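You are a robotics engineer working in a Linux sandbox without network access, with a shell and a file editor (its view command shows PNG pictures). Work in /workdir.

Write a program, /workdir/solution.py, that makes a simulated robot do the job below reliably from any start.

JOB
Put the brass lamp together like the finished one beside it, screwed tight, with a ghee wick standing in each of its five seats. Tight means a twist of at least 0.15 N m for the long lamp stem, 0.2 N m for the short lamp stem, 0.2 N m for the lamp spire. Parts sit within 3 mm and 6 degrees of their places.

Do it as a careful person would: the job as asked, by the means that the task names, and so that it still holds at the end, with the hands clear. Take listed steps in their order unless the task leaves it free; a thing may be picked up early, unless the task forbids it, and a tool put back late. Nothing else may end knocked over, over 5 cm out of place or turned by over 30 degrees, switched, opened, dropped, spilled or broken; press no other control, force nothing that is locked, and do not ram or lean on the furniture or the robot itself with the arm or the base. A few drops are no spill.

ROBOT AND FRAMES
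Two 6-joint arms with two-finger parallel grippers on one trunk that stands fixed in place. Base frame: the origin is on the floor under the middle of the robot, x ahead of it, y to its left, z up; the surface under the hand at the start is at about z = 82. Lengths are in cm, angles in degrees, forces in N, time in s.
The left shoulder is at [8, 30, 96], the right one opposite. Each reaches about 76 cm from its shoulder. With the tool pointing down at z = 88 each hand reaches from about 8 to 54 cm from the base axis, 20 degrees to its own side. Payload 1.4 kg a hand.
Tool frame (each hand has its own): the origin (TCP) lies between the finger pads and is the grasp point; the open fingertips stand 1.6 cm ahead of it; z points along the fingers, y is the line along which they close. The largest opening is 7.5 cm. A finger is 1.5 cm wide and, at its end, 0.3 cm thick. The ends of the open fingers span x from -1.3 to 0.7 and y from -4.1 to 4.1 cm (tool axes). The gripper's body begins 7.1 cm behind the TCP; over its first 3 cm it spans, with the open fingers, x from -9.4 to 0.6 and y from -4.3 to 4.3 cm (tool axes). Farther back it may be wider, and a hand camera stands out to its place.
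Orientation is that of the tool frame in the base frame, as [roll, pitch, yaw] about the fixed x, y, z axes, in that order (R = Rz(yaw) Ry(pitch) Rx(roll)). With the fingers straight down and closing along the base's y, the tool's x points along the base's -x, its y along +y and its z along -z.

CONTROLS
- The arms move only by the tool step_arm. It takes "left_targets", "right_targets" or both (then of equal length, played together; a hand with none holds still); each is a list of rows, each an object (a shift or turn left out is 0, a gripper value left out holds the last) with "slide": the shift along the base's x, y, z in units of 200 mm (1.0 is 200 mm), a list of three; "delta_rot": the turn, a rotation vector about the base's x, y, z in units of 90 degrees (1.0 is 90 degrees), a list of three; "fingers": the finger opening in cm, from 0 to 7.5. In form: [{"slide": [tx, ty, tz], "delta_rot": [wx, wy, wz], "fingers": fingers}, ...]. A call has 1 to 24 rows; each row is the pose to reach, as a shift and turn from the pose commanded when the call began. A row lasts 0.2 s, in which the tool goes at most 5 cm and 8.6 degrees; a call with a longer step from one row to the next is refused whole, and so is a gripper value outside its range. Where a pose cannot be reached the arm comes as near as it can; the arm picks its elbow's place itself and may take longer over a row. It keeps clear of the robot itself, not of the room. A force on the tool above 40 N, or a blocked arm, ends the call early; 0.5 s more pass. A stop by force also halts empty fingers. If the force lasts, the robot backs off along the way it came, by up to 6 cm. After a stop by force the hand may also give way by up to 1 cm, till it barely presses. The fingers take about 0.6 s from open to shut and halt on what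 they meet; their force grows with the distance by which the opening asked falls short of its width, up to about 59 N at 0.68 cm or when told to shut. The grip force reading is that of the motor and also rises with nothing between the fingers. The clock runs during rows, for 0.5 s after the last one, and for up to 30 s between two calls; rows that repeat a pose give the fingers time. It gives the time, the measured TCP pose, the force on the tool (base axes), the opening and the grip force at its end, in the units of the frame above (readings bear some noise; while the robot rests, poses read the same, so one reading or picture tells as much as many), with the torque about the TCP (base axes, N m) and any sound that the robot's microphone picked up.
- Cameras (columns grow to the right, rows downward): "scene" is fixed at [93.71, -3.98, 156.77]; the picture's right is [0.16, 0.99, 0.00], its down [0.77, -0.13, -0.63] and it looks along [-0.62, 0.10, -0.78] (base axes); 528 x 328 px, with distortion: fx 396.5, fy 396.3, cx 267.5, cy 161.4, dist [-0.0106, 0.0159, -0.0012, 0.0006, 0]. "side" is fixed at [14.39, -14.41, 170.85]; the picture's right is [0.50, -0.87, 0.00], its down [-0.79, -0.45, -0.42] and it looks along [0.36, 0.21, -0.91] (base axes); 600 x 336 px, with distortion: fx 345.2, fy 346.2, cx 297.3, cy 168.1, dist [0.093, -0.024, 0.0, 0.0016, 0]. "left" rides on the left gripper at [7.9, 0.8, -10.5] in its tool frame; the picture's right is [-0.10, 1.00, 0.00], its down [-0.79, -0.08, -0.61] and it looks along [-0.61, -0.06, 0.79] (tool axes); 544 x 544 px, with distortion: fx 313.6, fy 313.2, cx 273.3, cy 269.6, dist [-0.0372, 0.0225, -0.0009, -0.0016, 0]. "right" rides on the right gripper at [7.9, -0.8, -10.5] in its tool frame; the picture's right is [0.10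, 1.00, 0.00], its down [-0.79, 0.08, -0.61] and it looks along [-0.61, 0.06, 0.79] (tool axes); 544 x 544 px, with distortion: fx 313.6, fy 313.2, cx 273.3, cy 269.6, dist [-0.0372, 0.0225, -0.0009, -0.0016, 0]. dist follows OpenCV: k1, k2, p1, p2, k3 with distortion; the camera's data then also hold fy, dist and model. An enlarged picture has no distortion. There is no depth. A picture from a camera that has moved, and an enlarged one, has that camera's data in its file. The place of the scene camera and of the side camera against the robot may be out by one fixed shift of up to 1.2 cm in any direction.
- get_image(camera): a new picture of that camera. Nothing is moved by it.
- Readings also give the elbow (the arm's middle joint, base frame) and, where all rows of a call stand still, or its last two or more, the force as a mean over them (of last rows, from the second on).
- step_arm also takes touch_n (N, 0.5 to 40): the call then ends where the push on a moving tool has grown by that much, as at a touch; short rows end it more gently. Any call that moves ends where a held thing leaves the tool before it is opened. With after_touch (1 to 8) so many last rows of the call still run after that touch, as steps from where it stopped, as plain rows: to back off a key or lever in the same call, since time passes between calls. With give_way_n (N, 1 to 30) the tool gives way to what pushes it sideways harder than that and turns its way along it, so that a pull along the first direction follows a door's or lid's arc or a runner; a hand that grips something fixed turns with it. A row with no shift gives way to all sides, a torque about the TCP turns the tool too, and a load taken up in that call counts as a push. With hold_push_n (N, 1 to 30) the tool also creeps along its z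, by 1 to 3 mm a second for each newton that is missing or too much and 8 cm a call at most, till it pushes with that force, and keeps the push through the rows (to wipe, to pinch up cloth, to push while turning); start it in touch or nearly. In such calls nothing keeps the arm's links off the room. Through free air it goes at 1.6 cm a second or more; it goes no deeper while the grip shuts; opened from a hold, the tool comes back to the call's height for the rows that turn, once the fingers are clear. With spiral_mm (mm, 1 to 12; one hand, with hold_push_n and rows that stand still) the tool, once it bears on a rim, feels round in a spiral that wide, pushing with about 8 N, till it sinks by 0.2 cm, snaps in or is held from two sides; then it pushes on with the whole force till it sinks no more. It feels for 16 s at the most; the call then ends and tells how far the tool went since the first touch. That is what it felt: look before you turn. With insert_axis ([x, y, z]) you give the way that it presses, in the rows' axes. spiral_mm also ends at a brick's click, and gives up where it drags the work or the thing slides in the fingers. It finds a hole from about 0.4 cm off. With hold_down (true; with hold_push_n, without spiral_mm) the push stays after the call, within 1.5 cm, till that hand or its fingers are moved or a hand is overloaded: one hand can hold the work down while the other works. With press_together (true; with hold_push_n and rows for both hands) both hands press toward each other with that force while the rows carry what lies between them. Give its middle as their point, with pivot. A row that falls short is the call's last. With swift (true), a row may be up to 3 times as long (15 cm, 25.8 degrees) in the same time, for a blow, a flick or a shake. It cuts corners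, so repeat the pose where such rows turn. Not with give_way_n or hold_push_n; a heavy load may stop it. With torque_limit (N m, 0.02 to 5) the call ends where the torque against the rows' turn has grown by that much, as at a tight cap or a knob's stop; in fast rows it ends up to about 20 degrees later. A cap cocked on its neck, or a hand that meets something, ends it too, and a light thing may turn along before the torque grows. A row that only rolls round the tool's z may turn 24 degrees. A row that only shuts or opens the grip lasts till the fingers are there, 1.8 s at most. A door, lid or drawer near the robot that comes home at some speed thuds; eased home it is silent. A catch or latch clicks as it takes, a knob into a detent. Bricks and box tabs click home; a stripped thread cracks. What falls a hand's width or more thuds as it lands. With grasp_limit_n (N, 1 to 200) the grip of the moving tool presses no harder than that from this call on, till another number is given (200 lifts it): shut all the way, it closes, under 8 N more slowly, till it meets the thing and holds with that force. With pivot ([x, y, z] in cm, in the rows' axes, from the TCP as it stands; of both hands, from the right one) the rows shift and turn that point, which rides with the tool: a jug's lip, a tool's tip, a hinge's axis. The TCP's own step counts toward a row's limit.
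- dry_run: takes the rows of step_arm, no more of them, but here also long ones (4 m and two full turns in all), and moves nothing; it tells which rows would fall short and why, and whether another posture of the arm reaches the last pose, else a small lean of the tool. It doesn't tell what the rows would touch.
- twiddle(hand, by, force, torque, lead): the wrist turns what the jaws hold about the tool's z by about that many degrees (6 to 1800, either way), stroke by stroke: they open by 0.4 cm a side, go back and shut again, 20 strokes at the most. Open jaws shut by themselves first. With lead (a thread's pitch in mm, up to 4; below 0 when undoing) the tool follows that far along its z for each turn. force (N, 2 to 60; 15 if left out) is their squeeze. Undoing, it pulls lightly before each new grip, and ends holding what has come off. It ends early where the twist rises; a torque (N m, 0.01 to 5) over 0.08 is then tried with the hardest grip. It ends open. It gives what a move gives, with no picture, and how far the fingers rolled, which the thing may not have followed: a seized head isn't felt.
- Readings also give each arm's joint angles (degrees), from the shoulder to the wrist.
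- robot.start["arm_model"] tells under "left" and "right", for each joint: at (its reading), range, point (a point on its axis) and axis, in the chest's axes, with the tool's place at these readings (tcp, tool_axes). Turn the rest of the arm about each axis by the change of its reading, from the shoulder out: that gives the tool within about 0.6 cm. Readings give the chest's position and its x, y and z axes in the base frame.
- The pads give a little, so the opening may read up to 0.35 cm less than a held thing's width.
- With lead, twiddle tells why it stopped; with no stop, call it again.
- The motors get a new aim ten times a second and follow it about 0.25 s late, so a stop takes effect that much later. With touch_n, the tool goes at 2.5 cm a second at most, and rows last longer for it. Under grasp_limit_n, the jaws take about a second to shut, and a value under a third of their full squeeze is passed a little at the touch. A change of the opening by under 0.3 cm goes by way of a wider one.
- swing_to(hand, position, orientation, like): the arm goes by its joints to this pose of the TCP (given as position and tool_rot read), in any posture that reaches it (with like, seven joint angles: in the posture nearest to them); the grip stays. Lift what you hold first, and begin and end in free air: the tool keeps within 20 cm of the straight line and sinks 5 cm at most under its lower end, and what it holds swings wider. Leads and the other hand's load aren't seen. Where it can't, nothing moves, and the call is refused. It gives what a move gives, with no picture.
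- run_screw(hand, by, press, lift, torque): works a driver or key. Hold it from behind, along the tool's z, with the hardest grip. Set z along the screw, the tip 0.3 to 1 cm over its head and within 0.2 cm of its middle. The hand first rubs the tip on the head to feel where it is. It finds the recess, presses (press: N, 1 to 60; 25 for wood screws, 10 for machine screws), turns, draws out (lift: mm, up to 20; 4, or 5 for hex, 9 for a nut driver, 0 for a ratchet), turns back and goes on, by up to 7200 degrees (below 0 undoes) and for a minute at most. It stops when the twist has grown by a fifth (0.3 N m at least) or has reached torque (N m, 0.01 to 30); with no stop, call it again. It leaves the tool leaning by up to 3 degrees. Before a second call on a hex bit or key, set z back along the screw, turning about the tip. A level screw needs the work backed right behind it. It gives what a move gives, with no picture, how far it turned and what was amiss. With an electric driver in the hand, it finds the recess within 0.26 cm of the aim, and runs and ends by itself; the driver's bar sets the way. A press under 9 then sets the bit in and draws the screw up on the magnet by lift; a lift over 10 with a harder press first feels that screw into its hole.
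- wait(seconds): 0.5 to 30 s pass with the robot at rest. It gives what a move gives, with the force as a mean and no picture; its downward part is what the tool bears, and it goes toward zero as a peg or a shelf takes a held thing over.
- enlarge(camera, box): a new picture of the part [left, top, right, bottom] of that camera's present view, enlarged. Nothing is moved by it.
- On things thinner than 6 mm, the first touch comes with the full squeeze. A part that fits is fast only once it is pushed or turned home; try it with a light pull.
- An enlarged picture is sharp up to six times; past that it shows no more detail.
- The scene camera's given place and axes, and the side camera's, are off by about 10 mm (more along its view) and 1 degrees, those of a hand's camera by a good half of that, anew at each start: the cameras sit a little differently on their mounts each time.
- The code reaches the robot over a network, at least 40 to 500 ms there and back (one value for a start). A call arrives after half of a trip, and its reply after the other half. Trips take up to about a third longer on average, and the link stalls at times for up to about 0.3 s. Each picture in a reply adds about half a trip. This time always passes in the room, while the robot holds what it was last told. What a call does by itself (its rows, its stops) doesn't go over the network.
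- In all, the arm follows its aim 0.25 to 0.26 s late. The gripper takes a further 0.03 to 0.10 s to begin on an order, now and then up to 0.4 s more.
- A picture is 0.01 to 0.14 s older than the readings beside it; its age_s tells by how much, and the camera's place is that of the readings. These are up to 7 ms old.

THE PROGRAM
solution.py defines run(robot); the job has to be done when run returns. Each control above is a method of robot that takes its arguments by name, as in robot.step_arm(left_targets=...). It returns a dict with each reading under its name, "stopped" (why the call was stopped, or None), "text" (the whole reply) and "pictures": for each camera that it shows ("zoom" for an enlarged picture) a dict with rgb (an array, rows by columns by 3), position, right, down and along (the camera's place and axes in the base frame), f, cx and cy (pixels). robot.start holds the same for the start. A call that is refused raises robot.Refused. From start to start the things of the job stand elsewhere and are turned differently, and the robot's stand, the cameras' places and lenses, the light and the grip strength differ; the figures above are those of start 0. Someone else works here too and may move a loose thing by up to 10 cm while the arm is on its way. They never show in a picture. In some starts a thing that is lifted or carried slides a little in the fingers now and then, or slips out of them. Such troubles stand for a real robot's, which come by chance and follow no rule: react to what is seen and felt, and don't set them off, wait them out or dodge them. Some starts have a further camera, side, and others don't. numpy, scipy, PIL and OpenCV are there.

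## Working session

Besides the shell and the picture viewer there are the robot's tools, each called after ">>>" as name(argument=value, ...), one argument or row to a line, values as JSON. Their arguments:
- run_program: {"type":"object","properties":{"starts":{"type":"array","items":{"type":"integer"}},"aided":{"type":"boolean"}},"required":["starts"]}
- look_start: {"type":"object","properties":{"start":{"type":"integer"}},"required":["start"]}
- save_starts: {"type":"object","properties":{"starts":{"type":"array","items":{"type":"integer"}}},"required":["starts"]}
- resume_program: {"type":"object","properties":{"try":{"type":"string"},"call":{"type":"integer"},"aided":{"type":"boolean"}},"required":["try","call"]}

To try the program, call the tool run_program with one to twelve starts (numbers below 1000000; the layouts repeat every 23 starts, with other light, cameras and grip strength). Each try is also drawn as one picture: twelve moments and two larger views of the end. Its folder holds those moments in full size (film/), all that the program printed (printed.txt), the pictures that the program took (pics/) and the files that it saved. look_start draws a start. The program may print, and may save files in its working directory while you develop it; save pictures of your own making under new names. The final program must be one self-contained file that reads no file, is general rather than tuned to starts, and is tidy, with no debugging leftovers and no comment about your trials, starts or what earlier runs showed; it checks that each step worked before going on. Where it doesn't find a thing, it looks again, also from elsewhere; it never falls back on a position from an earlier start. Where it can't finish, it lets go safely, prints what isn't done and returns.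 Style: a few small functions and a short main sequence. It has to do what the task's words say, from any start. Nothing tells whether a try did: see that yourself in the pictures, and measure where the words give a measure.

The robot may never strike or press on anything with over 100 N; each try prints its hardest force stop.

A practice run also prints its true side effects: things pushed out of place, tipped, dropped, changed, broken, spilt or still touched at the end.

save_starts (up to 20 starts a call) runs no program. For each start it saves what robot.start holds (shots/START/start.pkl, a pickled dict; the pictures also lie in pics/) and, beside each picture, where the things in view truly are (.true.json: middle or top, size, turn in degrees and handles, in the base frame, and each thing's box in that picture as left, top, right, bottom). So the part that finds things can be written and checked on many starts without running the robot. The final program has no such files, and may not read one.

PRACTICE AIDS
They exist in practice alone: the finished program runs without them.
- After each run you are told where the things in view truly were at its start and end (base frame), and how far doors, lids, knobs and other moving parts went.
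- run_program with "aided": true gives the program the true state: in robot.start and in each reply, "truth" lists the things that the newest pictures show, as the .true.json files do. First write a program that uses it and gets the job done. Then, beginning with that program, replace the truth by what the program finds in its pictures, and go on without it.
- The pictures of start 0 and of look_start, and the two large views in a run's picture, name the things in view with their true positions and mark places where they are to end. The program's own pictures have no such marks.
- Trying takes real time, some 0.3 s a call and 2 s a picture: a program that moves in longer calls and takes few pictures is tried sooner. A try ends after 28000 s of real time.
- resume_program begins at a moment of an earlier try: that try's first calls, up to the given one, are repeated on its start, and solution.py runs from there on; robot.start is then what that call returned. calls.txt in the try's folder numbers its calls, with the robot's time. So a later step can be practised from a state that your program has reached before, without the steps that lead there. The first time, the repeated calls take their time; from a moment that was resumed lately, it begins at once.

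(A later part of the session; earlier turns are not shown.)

View /workdir/pics/m_scene.png

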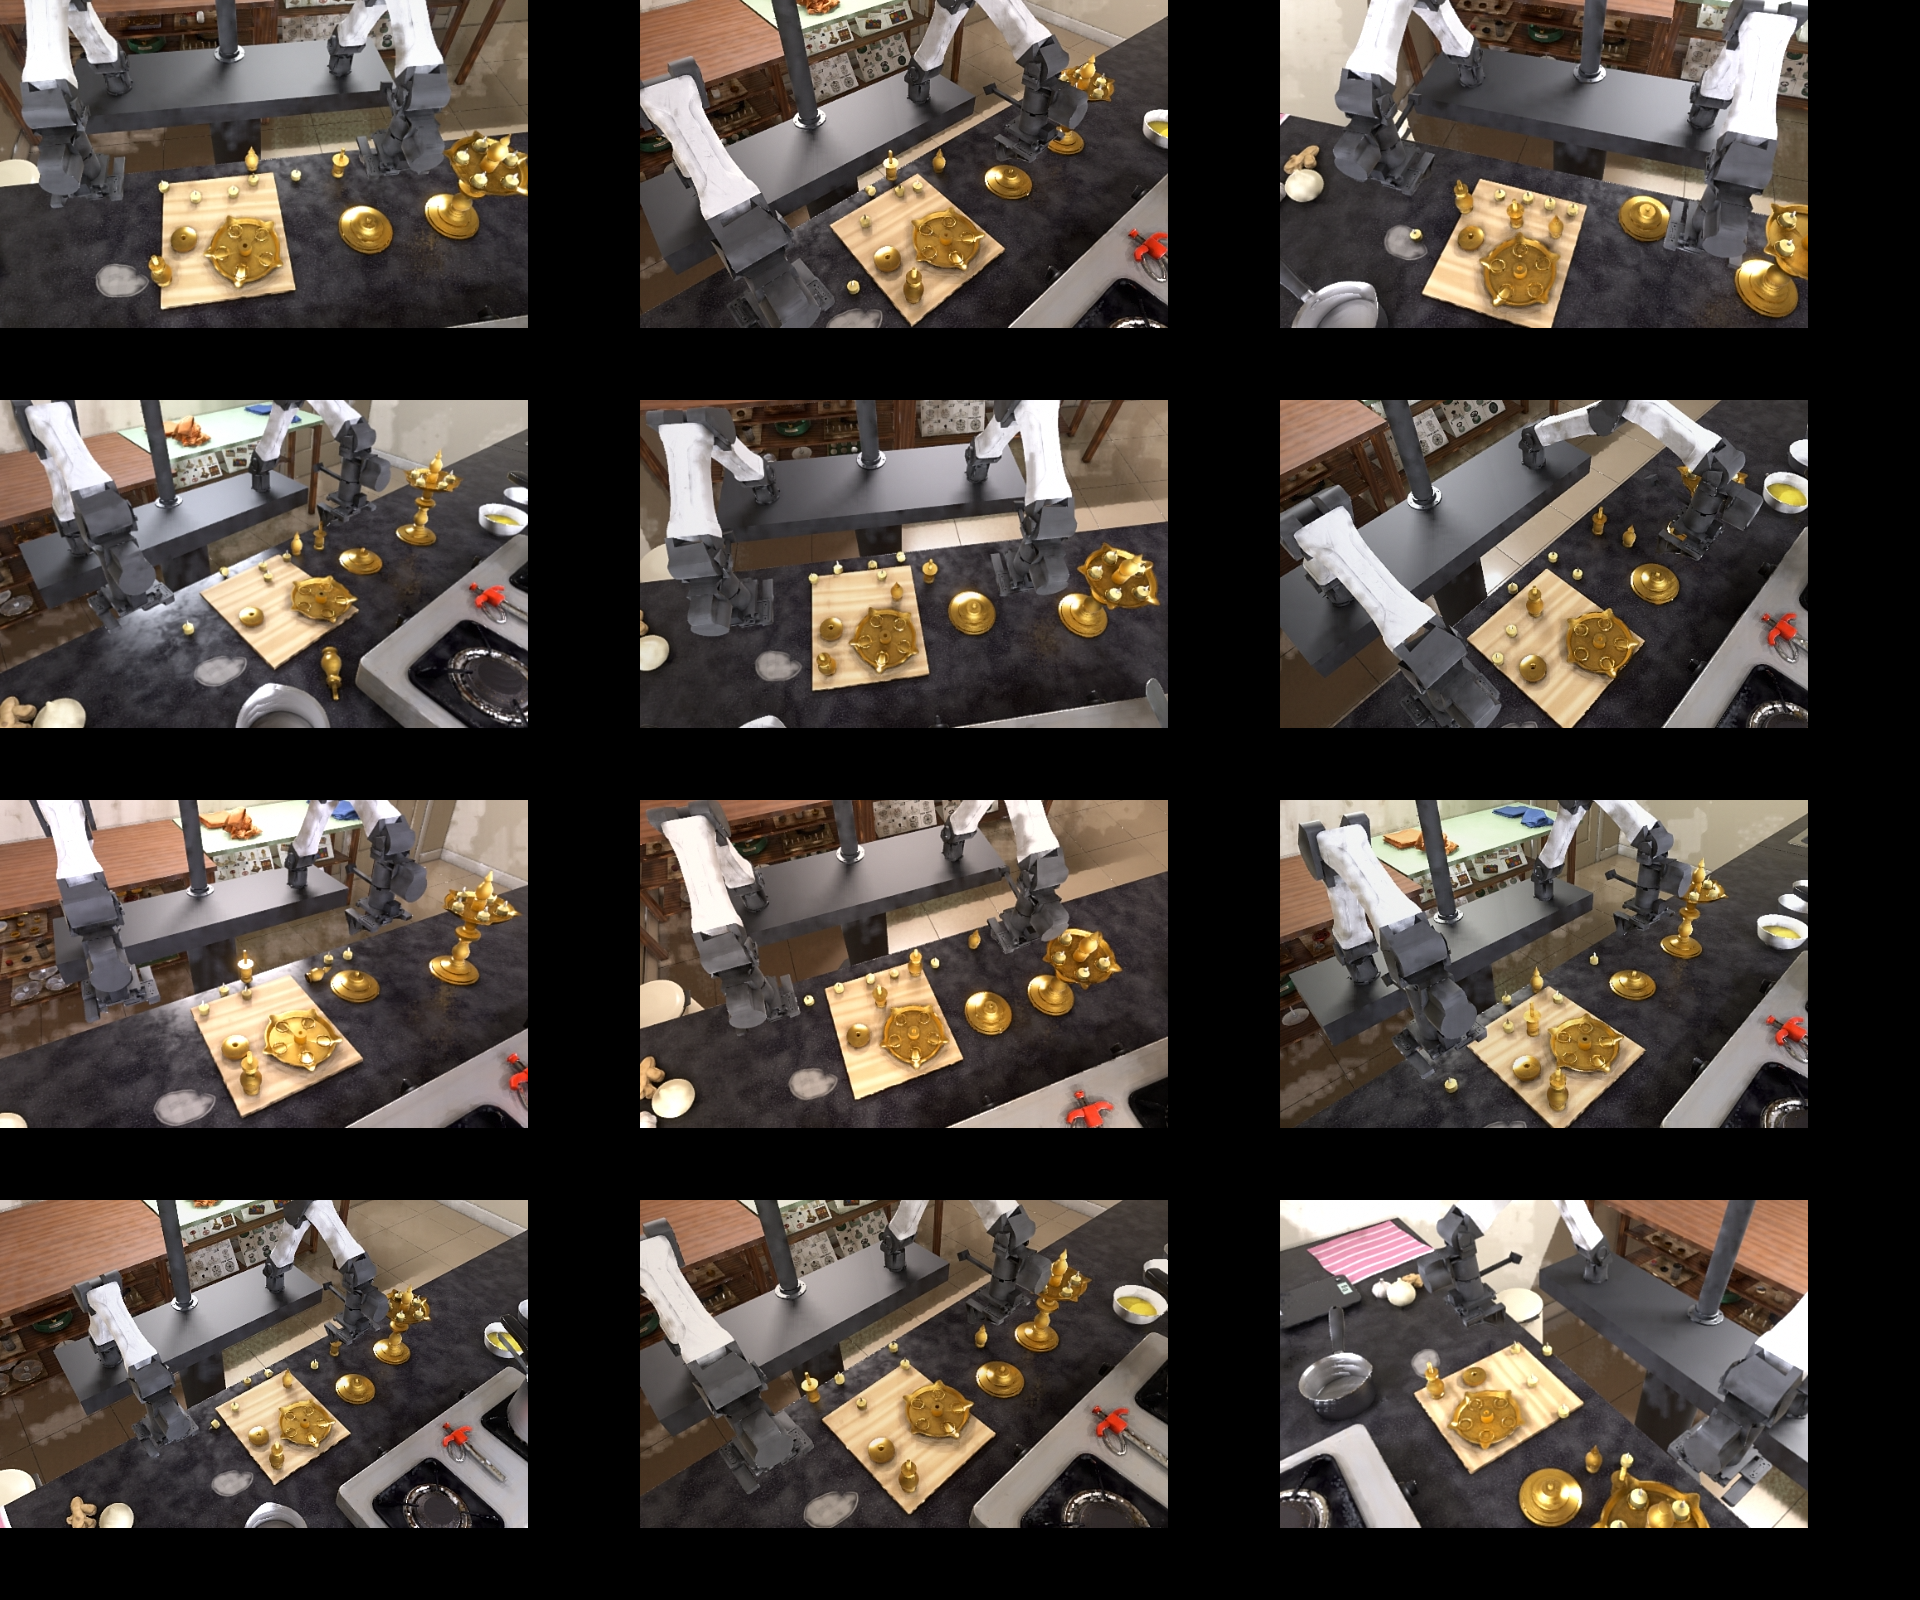

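```bash
cd /workdir; cat > tab.py <<'E'
import json,glob,pickle
short={'lamp foot':'foot','lamp collar':'collar','oil dish':'dish','ghee wick':'w','long lamp stem':'long','short lamp stem':'short','lamp spire':'spire','finished brass lamp':'FIN','lamp board':'board'}
other=set()
for s in range(23):
    T={}
    for f in glob.glob(f'shots/{s}/pics/*.true.json'):
        for t in json.load(open(f))['things']:
            if t['name'] in short: T[(t['name'],tuple(t['centre']))]=t
            else: other.add(t['name'])
    d=pickle.load(open(f'shots/{s}/start.pkl','rb'))
    print('==',s,'side' in d['pictures'], d['left_position'],d['right_position'],d['chest position'][2])
    print('  ', '; '.join(f"{short[t['name']]} {t['centre'][0]},{t['centre'][1]},{t['foot_top_z'][0]}"+(f" TILT{t['tilt']} yaw{t['yaw']} z{t['centre'][2]}" if t['tilt'] else '')+(f" yaw{t['yaw']}" if t['name']=='oil dish' else '') for t in T.values()))
print(other)
E
python3 tab.py
```

```text
== 0 True [39.7, 29.95, 88.3] [39.51, -30.15, 88.41] 96.0
   foot 54.4,23.5,82.0; collar 52.5,-14.0,82.9; dish 55.9,-2.2,82.9 yaw-70.0; w 39.0,11.6,82.0; w 39.7,1.7,82.9; w 42.4,-3.1,82.9; w 42.6,-11.3,82.9; w 39.0,-18.2,82.9; long 60.1,-17.9,82.9; short 39.0,21.5,82.0; spire 34.6,1.9,82.0; FIN 53.3,43.1,82.0; board 51.5,-6.0,82.0
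== 1 True [39.57, 30.36, 88.95] [39.77, -30.3, 88.39] 96.0
   foot 43.1,27.1,82.0; collar 42.5,-9.0,82.9; dish 45.9,2.8,82.9 yaw-70.0; w 31.6,8.0,82.9; w 30.0,4.0,82.9; w 24.4,-0.9,80.7 TILT117 yaw-70.0 z82.8; w 32.2,-7.2,82.9; w 42.9,-17.5,82.0; long 51.5,-9.8,82.9; short 23.8,6.2,82.0; spire 29.2,16.9,82.0; FIN 41.7,50.0,82.0
== 2 True [39.57, 29.96, 88.57] [39.73, -30.06, 88.39] 95.99
   foot 35.3,20.4,82.0; collar 50.1,-13.1,82.9; dish 53.8,-1.4,82.9 yaw-72.0; w 38.2,5.3,82.9; w 38.0,0.3,82.9; w 37.9,-4.7,82.9; w 38.7,-10.8,82.9; w 52.1,-24.5,82.0; long 43.2,-17.1,82.9; short 43.8,-5.4,82.9; spire 44.1,3.1,82.9; FIN 44.2,44.6,82.0; board 49.4,-5.1,82.0
== 3 True [39.82, 29.71, 88.45] [39.65, -30.13, 88.39] 96.0
   foot 53.4,27.0,82.0; collar 52.5,-9.0,82.9; dish 58.2,5.8,82.9 yaw-9.0; w 41.1,11.3,82.9; w 40.0,4.0,82.9; w 44.4,2.2,82.9; w 34.1,-4.4,80.9 TILT117 yaw140.0 z82.8; w 46.2,-21.2,82.0; long 73.9,-6.3,80.4 TILT97 yaw44.0 z83.6; short 41.4,23.2,82.0; spire 39.2,16.5,82.0; FIN 54.7,50.0,82.0; board 51.5,-1.0,82.0
== 4 True [39.93, 29.99, 88.39] [39.8, -30.39, 88.35] 96.0
   foot 47.4,19.1,82.0; collar 47.5,-14.0,82.9; dish 50.9,-2.2,82.9 yaw-70.0; w 29.1,4.3,80.9 TILT117 yaw-24.0 z82.8; w 35.0,-1.0,82.9; w 31.2,-3.1,82.0; w 30.9,-11.8,81.8 TILT30 yaw70.0 z83.9; w 33.6,-17.9,82.9; long 56.5,-14.8,82.9; short 36.6,10.6,82.0; spire 41.0,2.0,82.9; FIN 51.0,45.3,82.0; board 46.5,-6.0,82.0
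== 5 True [50.01, 29.94, 87.21] [39.97, -30.07, 88.46] 96.0
   foot 53.6,20.7,82.0; collar 47.5,-14.0,82.9; dish 53.1,-0.8,82.9 yaw-86.0; w 31.4,10.0,82.0; w 39.0,10.1,82.0; w 30.7,-3.0,82.0; w 38.5,-11.1,82.9; w 41.0,-17.4,82.9; long 38.6,-4.0,82.9; short 33.7,24.6,82.0; spire 41.9,26.4,82.0; FIN 50.8,40.0,82.0; board 46.5,-6.0,82.0
== 6 True [39.79, 29.97, 88.37] [39.68, -30.38, 88.36] 95.99
   foot 52.6,18.3,82.0; collar 57.5,-14.0,82.9; dish 60.9,-2.2,82.9 yaw-70.0; w 42.6,23.6,82.0; w 41.8,18.3,82.0; w 45.0,-6.0,82.9; w 40.6,-9.7,82.0; w 45.0,-16.0,82.9; long 66.5,-14.8,82.9; short 38.4,-3.1,82.0; spire 46.0,12.7,81.0 TILT85 yaw6.0 z83.6; FIN 58.5,43.4,82.0; board 56.5,-6.0,82.0
== 7 True [39.78, 29.98, 88.37] [39.53, -30.3, 88.39] 96.0
   foot 57.1,17.0,82.0; collar 52.5,-14.0,82.9; dish 55.9,-2.2,82.9 yaw-70.0; w 40.0,10.2,82.0; w 40.0,-1.0,82.9; w 39.1,-7.0,82.9; w 39.0,-15.1,82.9; w 39.4,-22.8,82.0; long 40.6,4.4,82.9; short 46.0,-6.5,82.9; spire 37.7,22.4,82.0; FIN 57.4,33.8,82.0; board 51.5,-6.0,82.0
== 8 True [39.74, 29.96, 88.44] [39.77, -30.33, 88.41] 95.99
   foot 51.3,17.0,82.0; collar 52.5,-19.0,82.9; dish 55.9,-7.2,82.9 yaw-70.0; w 38.5,17.5,82.0; w 42.9,-0.9,82.9; w 34.1,-9.1,82.0; w 41.8,-14.8,82.9; w 45.1,-31.2,82.0; long 61.5,-19.8,82.9; short 46.0,-11.5,82.9; spire 35.9,-1.0,82.0; FIN 50.6,40.9,82.0; board 51.5,-11.0,82.0
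== 9 True [39.65, 30.05, 88.9] [39.79, -29.96, 88.4] 95.99
   foot 54.7,23.3,82.0; collar 52.5,-9.0,82.9; dish 55.9,2.8,82.9 yaw-70.0; w 40.9,19.4,82.0; w 34.9,6.0,81.9 TILT90 yaw91.0 z83.1; w 34.7,-0.8,82.0; w 41.0,-9.1,82.9; w 42.4,-16.9,80.7 TILT117 yaw-26.0 z82.8; long 61.5,-9.8,82.9; short 40.1,28.0,82.0; spire 42.5,7.9,82.9; FIN 49.5,43.2,82.0; board 51.5,-1.0,82.0
== 10 True [39.72, 30.31, 88.37] [39.24, -30.07, 88.43] 96.0
   foot 54.8,21.3,82.0; collar 51.4,-12.2,82.9; dish 52.2,2.0,82.9 yaw5.0; w 37.1,6.7,82.9; w 30.2,8.8,82.0; w 29.6,-7.5,82.0; w 39.6,-8.3,82.9; w 36.6,-23.4,82.0; long 60.4,-12.8,82.9; short 29.7,-14.8,82.0; spire 43.6,26.8,82.0; FIN 51.2,39.7,82.0; board 50.2,-4.2,82.0
== 11 True [30.59, 30.02, 88.35] [39.93, -30.11, 88.32] 96.0
   foot 56.4,14.1,82.0; collar 52.5,-19.0,82.9; dish 55.9,-7.2,82.9 yaw-70.0; w 40.5,17.4,82.0; w 43.0,1.3,82.9; w 43.1,-9.6,82.9; w 33.7,-16.6,82.0; w 40.0,-21.0,82.9; long 61.5,-19.8,82.9; short 46.1,21.0,82.0; spire 46.2,14.2,82.0; board 51.5,-11.0,82.0; FIN 53.9,33.3,82.0
== 12 True [39.86, 29.94, 88.41] [39.64, -30.0, 88.42] 96.0
   foot 46.8,23.8,82.0; collar 53.3,-8.1,82.9; dish 57.1,3.5,82.9 yaw-73.0; w 35.0,13.9,82.0; w 40.1,7.7,82.9; w 34.8,3.6,82.0; w 35.4,-8.2,80.9 TILT117 yaw-154.0 z82.8; w 38.5,-16.4,82.0; long 44.3,-23.0,80.4 TILT97 yaw-163.0 z83.6; short 37.0,21.8,82.0; spire 58.0,20.7,82.0; FIN 56.2,43.3,82.0; board 52.6,-0.1,82.0
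== 13 True [39.77, 29.69, 88.36] [39.61, -30.0, 88.39] 96.01
   foot 46.2,28.0,82.0; collar 47.5,-9.0,82.9; dish 50.9,2.8,82.9 yaw-70.0; w 30.5,16.4,82.0; w 33.1,7.6,82.9; w 29.3,-0.4,82.0; w 33.3,-7.3,82.9; w 36.8,-16.4,80.9 TILT117 yaw169.0 z82.8; long 56.5,-9.8,82.9; short 36.1,19.7,82.0; spire 36.4,13.9,82.0; FIN 51.7,50.1,82.0; board 46.5,-1.0,82.0
== 14 True [39.66, 29.88, 88.56] [39.8, -30.33, 88.39] 96.01
   foot 46.4,16.7,82.0; collar 53.9,-14.8,82.9; dish 63.6,2.5,82.9 yaw-97.0; w 42.7,5.4,82.9; w 41.0,-0.4,82.0; w 44.0,-4.7,82.9; w 40.4,-9.1,82.0; w 47.0,-25.7,82.0; long 48.2,3.4,82.9; short 60.7,17.4,82.0; spire 60.5,-10.2,82.9; FIN 58.9,35.7,82.0; board 56.5,-6.0,82.0
== 15 True [39.77, 30.02, 88.38] [39.75, -30.02, 88.39] 96.0
   foot 57.4,21.3,82.0; collar 52.5,-14.0,82.9; dish 54.5,0.5,82.9 yaw-75.0; w 36.2,8.9,82.0; w 40.0,-1.0,82.9; w 40.0,-6.0,82.9; w 38.1,-10.1,82.9; w 43.9,-23.2,82.0; long 61.5,-14.8,82.9; short 45.3,19.7,82.0; spire 34.5,1.7,82.0; FIN 48.9,42.0,82.0; board 51.5,-6.0,82.0
== 16 True [39.76, 29.78, 88.42] [39.61, -30.03, 88.41] 96.0
   foot 52.5,26.8,82.0; collar 51.3,-6.7,82.9; dish 56.4,8.0,82.9 yaw-2.0; w 37.5,7.5,82.9; w 35.2,0.8,82.0; w 39.0,1.6,82.9; w 40.3,-2.5,82.9; w 50.6,-12.8,81.8 TILT30 yaw-16.0 z83.9; long 62.4,-4.1,82.9; short 41.6,30.2,82.0; spire 36.4,17.9,82.0; FIN 53.3,47.2,82.0; board 50.5,1.3,82.0
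== 17 True [39.88, 29.92, 88.48] [39.85, -30.04, 88.42] 96.01
   foot 51.0,21.4,82.0; collar 52.5,-19.0,82.9; dish 59.6,-4.4,82.9 yaw-155.0; w 37.8,-3.3,82.9; w 35.3,-6.9,81.6 TILT90 yaw-77.0 z83.1; w 40.0,-11.0,82.9; w 40.0,-16.0,82.9; w 38.4,-29.0,82.0; long 46.1,-23.0,82.9; short 34.9,-16.5,82.0; spire 45.7,5.4,82.0; FIN 51.2,41.2,82.0; board 51.5,-11.0,82.0
== 18 True [39.86, 29.86, 88.43] [39.75, -30.33, 88.38] 96.0
   foot 54.4,22.2,82.0; collar 48.6,-12.9,82.9; dish 52.8,-1.4,82.9 yaw-74.0; w 32.3,6.6,82.0; w 30.3,-3.7,82.0; w 36.7,-4.1,82.9; w 29.3,-8.3,82.0; w 40.8,-23.1,82.0; long 54.4,-17.6,82.9; short 32.9,22.7,82.0; spire 41.0,-14.0,82.9; FIN 54.1,40.4,82.0; board 48.2,-4.9,82.0
== 19 True [39.72, 30.01, 88.4] [39.93, -30.17, 88.39] 96.0
   foot 47.4,36.9,82.0; collar 53.4,3.1,82.9; dish 57.4,14.7,82.9 yaw-73.0; w 35.2,27.0,82.0; w 39.8,22.0,82.9; w 33.8,8.2,82.0; w 35.9,2.7,82.0; w 41.2,-7.3,82.0; long 62.4,1.8,82.9; short 43.0,8.1,82.9; spire 47.8,19.5,82.9; board 52.9,11.2,82.0; FIN 56.1,55.9,82.0
== 20 True [30.54, 30.28, 88.42] [39.9, -30.33, 88.41] 96.0
   foot 53.3,29.6,82.0; collar 47.5,-4.0,82.9; dish 50.9,7.8,82.9 yaw-70.0; w 36.1,22.9,82.0; w 36.8,15.7,82.9; w 29.8,1.9,82.0; w 35.4,0.3,82.9; w 37.5,-12.5,82.0; long 37.4,-6.8,82.9; short 30.1,17.2,82.0; spire 39.1,34.3,82.0; board 46.5,4.0,82.0; FIN 48.7,55.6,82.0
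== 21 True [39.89, 29.74, 88.69] [39.24, -30.0, 88.38] 95.99
   foot 40.7,21.6,82.0; collar 47.5,-14.0,82.9; dish 55.3,0.3,82.9 yaw94.0; w 36.8,10.8,82.0; w 38.5,2.2,82.9; w 35.0,-6.0,82.9; w 38.1,-13.6,82.9; w 30.6,-24.4,82.0; long 59.1,-14.1,82.9; short 41.0,-6.5,82.9; spire 33.1,4.2,82.9; FIN 49.5,39.3,82.0; board 46.5,-6.0,82.0
== 22 True [38.81, 22.01, 88.47] [39.9, -29.92, 88.4] 96.01
   foot 50.7,15.3,82.0; collar 47.5,-19.0,82.9; dish 53.9,-3.2,82.9 yaw-174.0; w 35.0,-1.0,82.9; w 33.9,-4.8,82.9; w 29.6,-11.1,80.7 TILT117 yaw-111.0 z82.8; w 41.8,-17.7,82.9; w 50.5,-35.4,82.0; long 55.8,-17.3,82.9; short 28.9,13.7,82.0; spire 36.7,12.4,82.0; FIN 45.6,36.6,82.0; board 46.5,-11.0,82.0
{'left burner knob', 'ginger root', 'milk pan', 'onion', 'garlic bulb', 'lighter button'}
```

```bash
cd /workdir; cat > solution.py <<'E'
import numpy as np, time, os, sys
def run(robot):
    print(os.getcwd(), sys.version, os.cpu_count())
    print([m for m in dir(robot) if not m.startswith('_')])
    print(robot.start['truth'])
    P=robot.start['pictures']['scene']
    def pr(p):
        d=np.array(p)-P['position']; z=d@P['along']
        return P['cx']+P['f']*(d@P['right'])/z, P['cy']+P['f']*(d@P['down'])/z
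    pts=[(58.5,43.4,102),(58.5,43.4,88),(52.6,18.3,84),(57.5,-14,84),(60.9,-2.2,84),(66.5,-14.8,87),(38.4,-3.1,86),(44,16,83)]
    for p in pts:
        u,v=pr(p)
        r=robot.enlarge(camera='scene',box=[int(u-40),int(v-36),min(527,int(u+40)),min(327,int(v+36))])
        z=r['pictures']['zoom']
        print({k:(v.shape if k=='rgb' else v) for k,v in z.items()})
    print(r['text']); print(r.keys())
    r=robot.enlarge(camera='left',box=[150,150,400,400])
    print(r['text'])
    r=robot.step_arm(left_targets=[{'slide':[0,0,0.1]},{'slide':[0,0,0.2]},{'slide':[0,0,0.3]}])
    print(r['text']); print(r.keys(), r['pictures'].keys())
    r=robot.dry_run(left_targets=[{'slide':[0,0,0.1]},{'slide':[2,0,0.2]},{'slide':[0,0,3]}])
    print(r['text']); print({k:v for k,v in r.items() if k not in('truth','text')})
    r=robot.get_image(camera='left')
    print(r['text']); print(r.keys())
E
```

```text
(no output)
```

>>> run_program(
  starts=[6],
  aided=true,
)

```text
start 6: the program ran to its end; ended at 3 s after 12 calls; force stops 0; side effects: none; picture: runs/004_start6/film.png
truly, at the start (base frame, cm): lamp foot middle [52.6, 18.3, 84.2], turned -179.0 degrees; lamp collar middle [57.5, -14.0, 83.6], turned -90.0 degrees; oil dish middle [60.9, -2.2, 84.2], turned -70.0 degrees; ghee wick middle [42.6, 23.6, 83.6], turned 114.0 degrees; ghee wick middle [41.8, 18.3, 83.6], turned 166.0 degrees; ghee wick middle [45.0, -6.0, 84.5], turned -90.0 degrees; ghee wick middle [40.6, -9.7, 83.6], turned 34.0 degrees; ghee wick middle [45.0, -16.0, 84.5], turned -90.0 degrees; long lamp stem middle [66.5, -14.8, 87.7], turned -90.0 degrees; short lamp stem middle [38.4, -3.1, 86.3], turned 6.0 degrees; lamp spire middle [46.0, 12.7, 83.6], turned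 6.0 degrees; finished brass lamp middle [58.5, 43.4, 95.1], turned -94.0 degrees; onion middle [58.0, -53.0, 85.9], turned -90.0 degrees; lamp board middle [56.5, -6.0, 82.4], turned -90.0 degrees; ginger root middle [51.0, -59.0, 83.4], turned -10.0 degrees; garlic bulb middle [61.0, -60.0, 84.6], turned -50.0 degrees
truly, at the end (base frame, cm): lamp foot middle [52.6, 18.3, 84.2], turned -179.0 degrees; lamp collar middle [57.5, -14.0, 83.6], turned -90.0 degrees; oil dish middle [60.9, -2.2, 84.2], turned -70.0 degrees; ghee wick middle [42.6, 23.6, 83.6], turned 114.0 degrees; ghee wick middle [41.8, 18.3, 83.6], turned 166.0 degrees; ghee wick middle [45.0, -6.0, 84.5], turned -90.0 degrees; ghee wick middle [40.6, -9.7, 83.6], turned 34.0 degrees; ghee wick middle [45.0, -16.0, 84.5], turned -90.0 degrees; long lamp stem middle [66.5, -14.8, 87.7], turned -90.0 degrees; short lamp stem middle [38.4, -3.1, 86.3], turned 6.0 degrees; lamp spire middle [46.0, 12.7, 83.6], turned 6.0 degrees; finished brass lamp middle [58.5, 43.4, 95.1], turned -94.0 degrees; onion middle [58.0, -53.0, 85.9], turned -90.0 degrees; lamp board middle [56.5, -6.0, 82.4], turned -90.0 degrees; ginger root middle [51.0, -59.0, 83.4], turned -10.0 degrees; garlic bulb middle [61.0, -60.0, 84.6], turned -50.0 degrees
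'down': array([ 0.5312, -0.2832, -0.7985]), 'along': array([-0.7046,  0.3756, -0.602 ]), 'f': 1653.8, 'cx': 375.4, 'cy': -357.1, 'age_s': 0.108, 'rgb': (328, 528, 3)}
{'position': array([101.7 , -28.92, 139.95]), 'right': array([0.4704, 0.8824, 0.    ]), 'down': array([ 0.5312, -0.2832, -0.7985]), 'along': array([-0.7046,  0.3756, -0.602 ]), 'f': 1661.4, 'cx': 398.6, 'cy': 124.7, 'age_s': 0.125, 'rgb': (328, 528, 3)}
{'position': array([101.7 , -28.92, 139.95]), 'right': array([0.4704, 0.8824, 0.    ]), 'down': array([ 0.5312, -0.2832, -0.7985]), 'along': array([-0.7046,  0.3756, -0.602 ]), 'f': 1661.4, 'cx': 38.5, 'cy': 129.3, 'age_s': 0.112, 'rgb': (328, 528, 3)}
4.55 times; it has an f, cx and cy of its own
dict_keys(['stopped', 'text', '4.55 times; it has an f, cx and cy of its own', 'truth', 'pictures'])
2.15 times; it has an f, cx and cy of its own
time: 2.4
left_position: [39.57, 29.94, 93.63]
left_tool_rot: [179.5, -0.8, 179.2]
left_contact_force: [-2.3, 0.7, -4.1]
left_moment: [0.06, -0.1, -0.03]
left_width: 7.53
left_grasp_force: 0.1
left_joint angles: [0.4, 25.0, 0.0, 84.0, 71.8, 90.5, -0.4]
left_elbow: [19.0, 29.4, 119.56]
right_position: [39.69, -30.41, 88.36]
right_tool_rot: [-179.5, 0.0, 180.0]
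right_contact_force: [-0.5, 0.3, -0.9]
right_moment: [0.01, -0.01, 0.02]
right_width: 7.51
right_grasp_force: 0.1
right_joint angles: [-0.4, 26.8, 0.0, 93.5, 59.7, 90.5, -0.4]
right_elbow: [19.86, -30.29, 119.68]
left joints allow a turn about the tool's z of: [120.0, -120.0]
chest position: [-0.01, 0.0, 95.99]
chest axes: [[1.0, 0.0, 0.0], [0.0, 1.0, 0.0], [0.0, 0.0, 1.0]]
dict_keys(['stopped', 'text', 'time', 'left_position', 'left_tool_rot', 'left_contact_force', 'left_moment', 'left_width', 'left_grasp_force', 'left_joint angles', 'left_elbow', 'right_position', 'right_tool_rot', 'right_contact_force', 'right_moment', 'right_width', 'right_grasp_force', 'right_joint angles', 'right_elbow', "left joints allow a turn about the tool's z of", 'chest position', 'chest axes', 'truth', 'pictures']) dict_keys([])
left hand would fall short: row 2, 3 (row 2: joint 4 at its end (1 is at the shoulder); short by 33.5 cm and 0.0 degrees; no clear posture reaches the last pose from here)
{'stopped': None, 'left hand would fall short': 'row 2, 3 (row 2: joint 4 at its end (1 is at the shoulder); short by 33.5 cm and 0.0 degrees; no clear posture reaches the last pose from here)', 'pictures': {}}
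taken
dict_keys(['stopped', 'text', 'taken', 'truth', 'pictures'])
```

```bash
cd /workdir; ls -R runs/004_start6; head -c 700 runs/004_start6/printed.txt; cat runs/004_start6/calls.txt | cut -c1-200; python3 -c "
from PIL import Image
import glob
fs=sorted(glob.glob('runs/004_start6/pics/*zoom*.png'))[:8]
W=Image.new('RGB',(528*3,328*3))
for s,f in enumerate(fs):
    im=Image.open(f); W.paste(im,((s//3)*528,(s%3)*328))
W.save('pics/m.png')
"
```

```text
runs/004_start6:
calls.txt
film
film.png
pics
printed.txt
solution.py

runs/004_start6/film:
00_0s.png
01_0s.png
02_0s.png
03_0s.png
04_0s.png
05_0s.png
06_3s.png
07_3s.png
08_3s.png
09_3s.png
10_3s.png
11_3s.png

runs/004_start6/pics:
000_left.json
000_left.png
000_right.json
000_right.png
000_scene.json
000_scene.png
000_side.json
000_side.png
001_zoom.json
001_zoom.png
002_zoom.json
002_zoom.png
003_zoom.json
003_zoom.png
004_zoom.json
004_zoom.png
005_zoom.json
005_zoom.png
006_zoom.json
006_zoom.png
007_zoom.json
007_zoom.png
008_zoom.json
008_zoom.png
009_zoom.json
009_zoom.png
012_left.json
012_left.png
/workdir/runs/004_start6 3.13.15 (main, Aug  5 2026, 12:25:43) [GCC 15.3.0] 2
['Refused', 'start']
[{'name': 'lamp foot', 'centre': [52.6, 18.3, 84.2], 'size': [11.2, 11.2, 4.4], 'yaw': -179.0, 'tilt': 0, 'foot_top_z': [82.0, 86.4]}, {'name': 'lamp collar', 'centre': [57.5, -14.0, 83.6], 'size': [5.4, 5.4, 1.5], 'yaw': -90.0, 'tilt': 0, 'foot_top_z': [82.9, 84.4]}, {'name': 'oil dish', 'centre': [60.9, -2.2, 84.2], 'size': [15.8, 15.2, 2.6], 'yaw': -70.0, 'tilt': 0, 'foot_top_z': [82.9, 85.5]}, {'name': 'ghee wick', 'centre': [42.6, 23.6, 83.6], 'size': [2.2, 2.2, 3.3], 'yaw': 114.0, 'tilt': 0, 'foot_top_z': [82.0, 85.3]}, {'name': 'ghee wick', 'centre': [41.8, 18.3, 83.6], 'size': [2.2, 2.21 0.1 s enlarge
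2 0.2 s enlarge
3 0.4 s enlarge
4 0.5 s enlarge
5 0.6 s enlarge
6 0.8 s enlarge
7 0.9 s enlarge
8 1.0 s enlarge
9 1.2 s enlarge
10 2.4 s step_arm
11 2.5 s dry_run
12 2.6 s get_image
```

View /workdir/pics/m.png

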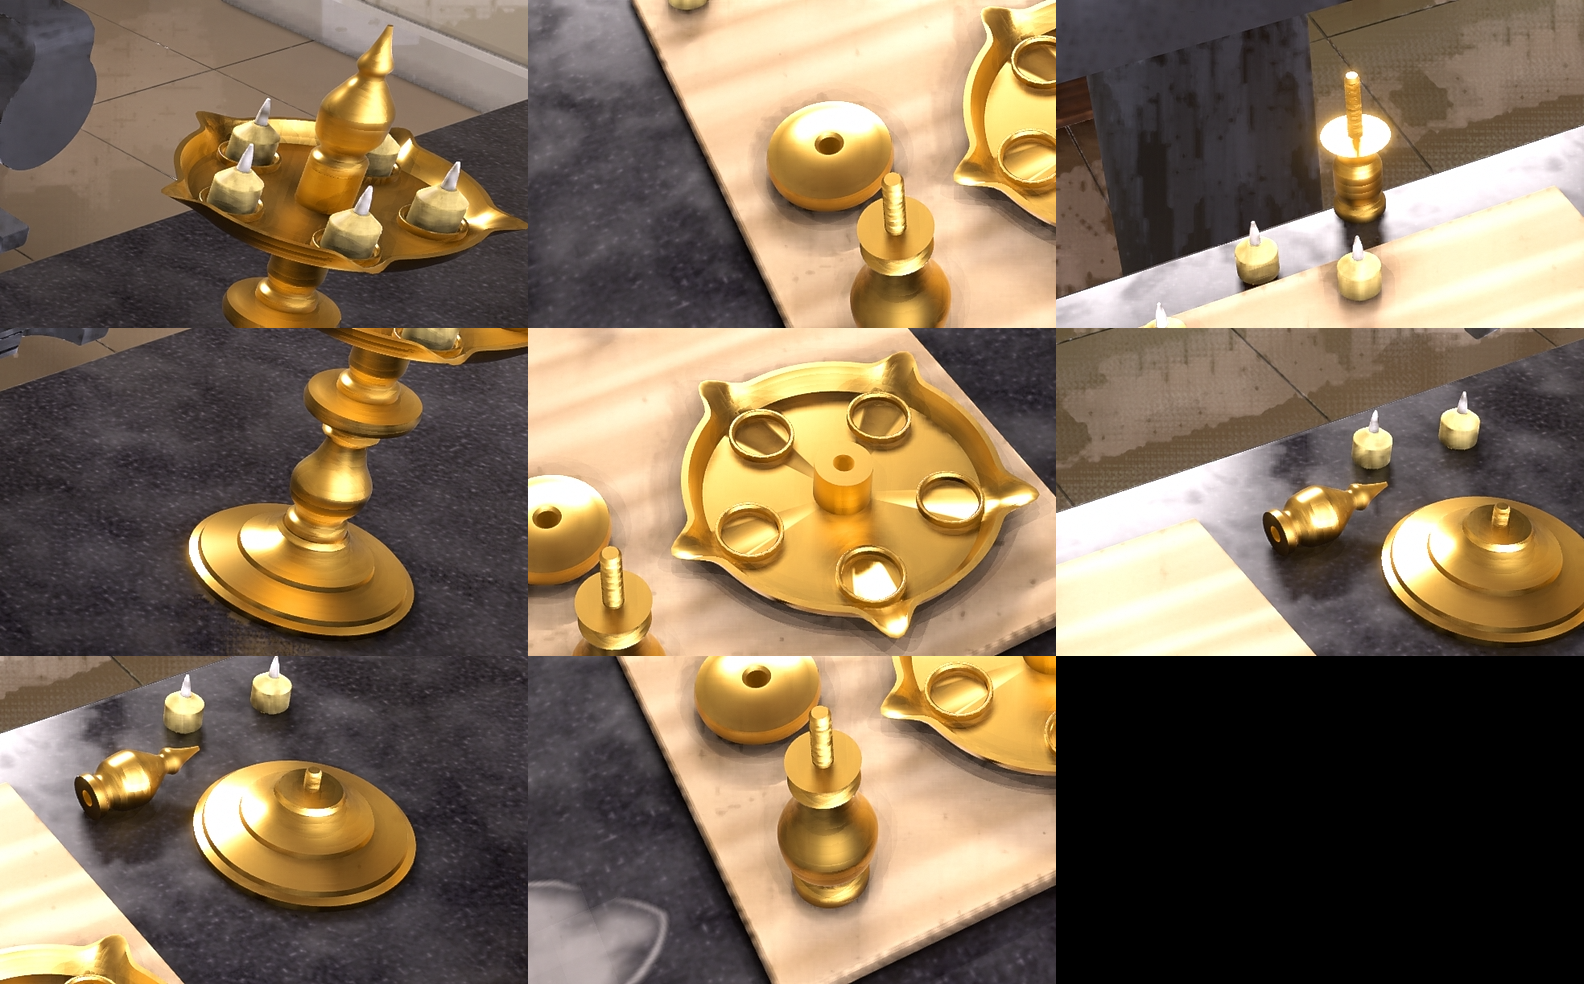

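```bash
mkdir -p /workdir/dev; cd /workdir; python3 -c "
import pickle,numpy as np
np.set_printoptions(precision=2,suppress=True,linewidth=200)
rows=[]
for s in range(23):
    d=pickle.load(open(f'shots/{s}/start.pkl','rb'))
    for h in ('left','right'):
        m=d['arm_model'][h]; P=np.array(m['point']); A=np.array(m['axis']); q=m['at']; R=np.array(m['tool_axes']).T; t=np.array(m['tcp'])
        W=P[5]+A[5]*((P[6]-P[5])@A[5])
        u=P[3]-P[1]; f=P[4]-P[3]; w=W-P[4]
        el=lambda v:np.degrees(np.arctan2(v[2],v@np.cross(A[1],[0,0,1])))
        rows.append([np.linalg.norm(u),np.linalg.norm(f),np.linalg.norm(w),*(R.T@(W-t)),el(u)+q[1],el(f)-el(u)+q[3],el(w)-el(f)+q[4],w@A[1],np.degrees(np.arcsin(R[:,2]@A[1]))*(1 if h=='left' else -1)-q[5]])
    print(s,[ (c,p['f'],p['cx'],p['cy'],list(p['dist'][:2].round(3))) for c,p in d['pictures'].items() if c=='left'], d['pictures']['scene']['position'],d['pictures']['scene']['f'],d['pictures']['side']['position'],d['pictures']['side']['f']) if s<23 else 0
rows=np.array(rows); print(rows.mean(0)); print(rows.std(0))
" | sed 's/np.float64//g'
```

```text
0 [('left', 313.6, 273.3, 269.6, [(-0.037), (0.022)])] [ 93.71  -3.98 156.77] 396.5 [ 14.39 -14.41 170.85] 345.2
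1 [('left', 313.6, 273.3, 269.6, [(-0.037), (0.022)])] [ 79.2  -32.62 151.46] 386.2 [  4.69   3.08 173.71] 406.3
2 [('left', 313.6, 273.3, 269.6, [(-0.037), (0.022)])] [ 87.24  13.16 159.87] 412.0 [ 20.45   1.98 177.79] 384.3
3 [('left', 313.6, 273.3, 269.6, [(-0.037), (0.022)])] [100.1  -42.35 140.82] 357.7 [ 31.07 -14.56 178.37] 329.8
4 [('left', 313.6, 273.3, 269.6, [(-0.037), (0.022)])] [ 78.84  -1.67 160.88] 362.4 [ 21.86  -7.41 174.65] 317.5
5 [('left', 313.6, 273.3, 269.6, [(-0.037), (0.022)])] [ 71.03 -35.93 160.95] 412.6 [ 32.82  -7.53 213.16] 439.1
6 [('left', 313.6, 273.3, 269.6, [(-0.037), (0.022)])] [101.7  -28.92 139.95] 364.8 [ 34.81  -4.1  176.29] 364.1
7 [('left', 313.6, 273.3, 269.6, [(-0.037), (0.022)])] [ 83.48 -12.93 160.49] 353.6 [ 16.39  -3.15 172.01] 346.7
8 [('left', 313.6, 273.3, 269.6, [(-0.037), (0.022)])] [ 87.7  -47.2  142.46] 371.3 [ 30.05   2.08 177.45] 393.8
9 [('left', 313.6, 273.3, 269.6, [(-0.037), (0.022)])] [105.67 -43.53 179.69] 439.2 [ 20.06  11.14 173.27] 423.3
10 [('left', 313.6, 273.3, 269.6, [(-0.037), (0.022)])] [ 82.52 -32.19 152.43] 385.6 [ 31.74   0.96 175.65] 344.2
11 [('left', 313.6, 273.3, 269.6, [(-0.037), (0.022)])] [ 79.43  42.44 152.24] 418.4 [ 18.1    2.64 177.43] 345.1
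12 [('left', 313.6, 273.3, 269.6, [(-0.037), (0.022)])] [106.31 -60.52 164.58] 439.2 [ 15.74   9.42 171.12] 439.1
13 [('left', 313.6, 273.3, 269.6, [(-0.037), (0.022)])] [ 91.33 -11.52 151.7 ] 371.8 [ 11.15  12.19 173.71] 393.8
14 [('left', 313.6, 273.3, 269.6, [(-0.037), (0.022)])] [ 69.61  44.64 155.37] 427.8 [ 36.02  -9.76 175.04] 419.2
15 [('left', 313.6, 273.3, 269.6, [(-0.037), (0.022)])] [ 83.87   8.77 162.37] 363.3 [ 13.2   26.67 205.98] 439.1
16 [('left', 313.6, 273.3, 269.6, [(-0.037), (0.022)])] [101.96 -65.54 166.71] 439.2 [ 13.32  -1.68 173.67] 388.1
17 [('left', 313.6, 273.3, 269.6, [(-0.037), (0.022)])] [ 75.61  51.12 147.05] 382.7 [ 25.58  21.57 172.15] 417.4
18 [('left', 313.6, 273.3, 269.6, [(-0.037), (0.022)])] [ 89.14  13.92 153.  ] 361.8 [ 18.23   2.23 177.07] 328.2
19 [('left', 313.6, 273.3, 269.6, [(-0.037), (0.022)])] [ 92.14 -38.91 144.49] 439.2 [ 81.8   21.98 209.54] 439.1
20 [('left', 313.6, 273.3, 269.6, [(-0.037), (0.022)])] [ 73.9  -24.92 165.83] 433.6 [ 67.03  31.76 208.16] 439.1
21 [('left', 313.6, 273.3, 269.6, [(-0.037), (0.022)])] [ 87.75  21.34 154.91] 434.9 [ 12.92  10.97 172.04] 329.3
22 [('left', 313.6, 273.3, 269.6, [(-0.037), (0.022)])] [ 87.28 -41.77 151.16] 354.5 [ 56.14  11.86 174.3 ] 422.2
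[ 26.4   25.22   7.4   -4.4    0.   -16.63  90.    13.76 -13.76   0.   -90.  ]
[0.   0.   0.   0.   0.   0.   0.01 0.01 0.04 0.   0.  ]
```

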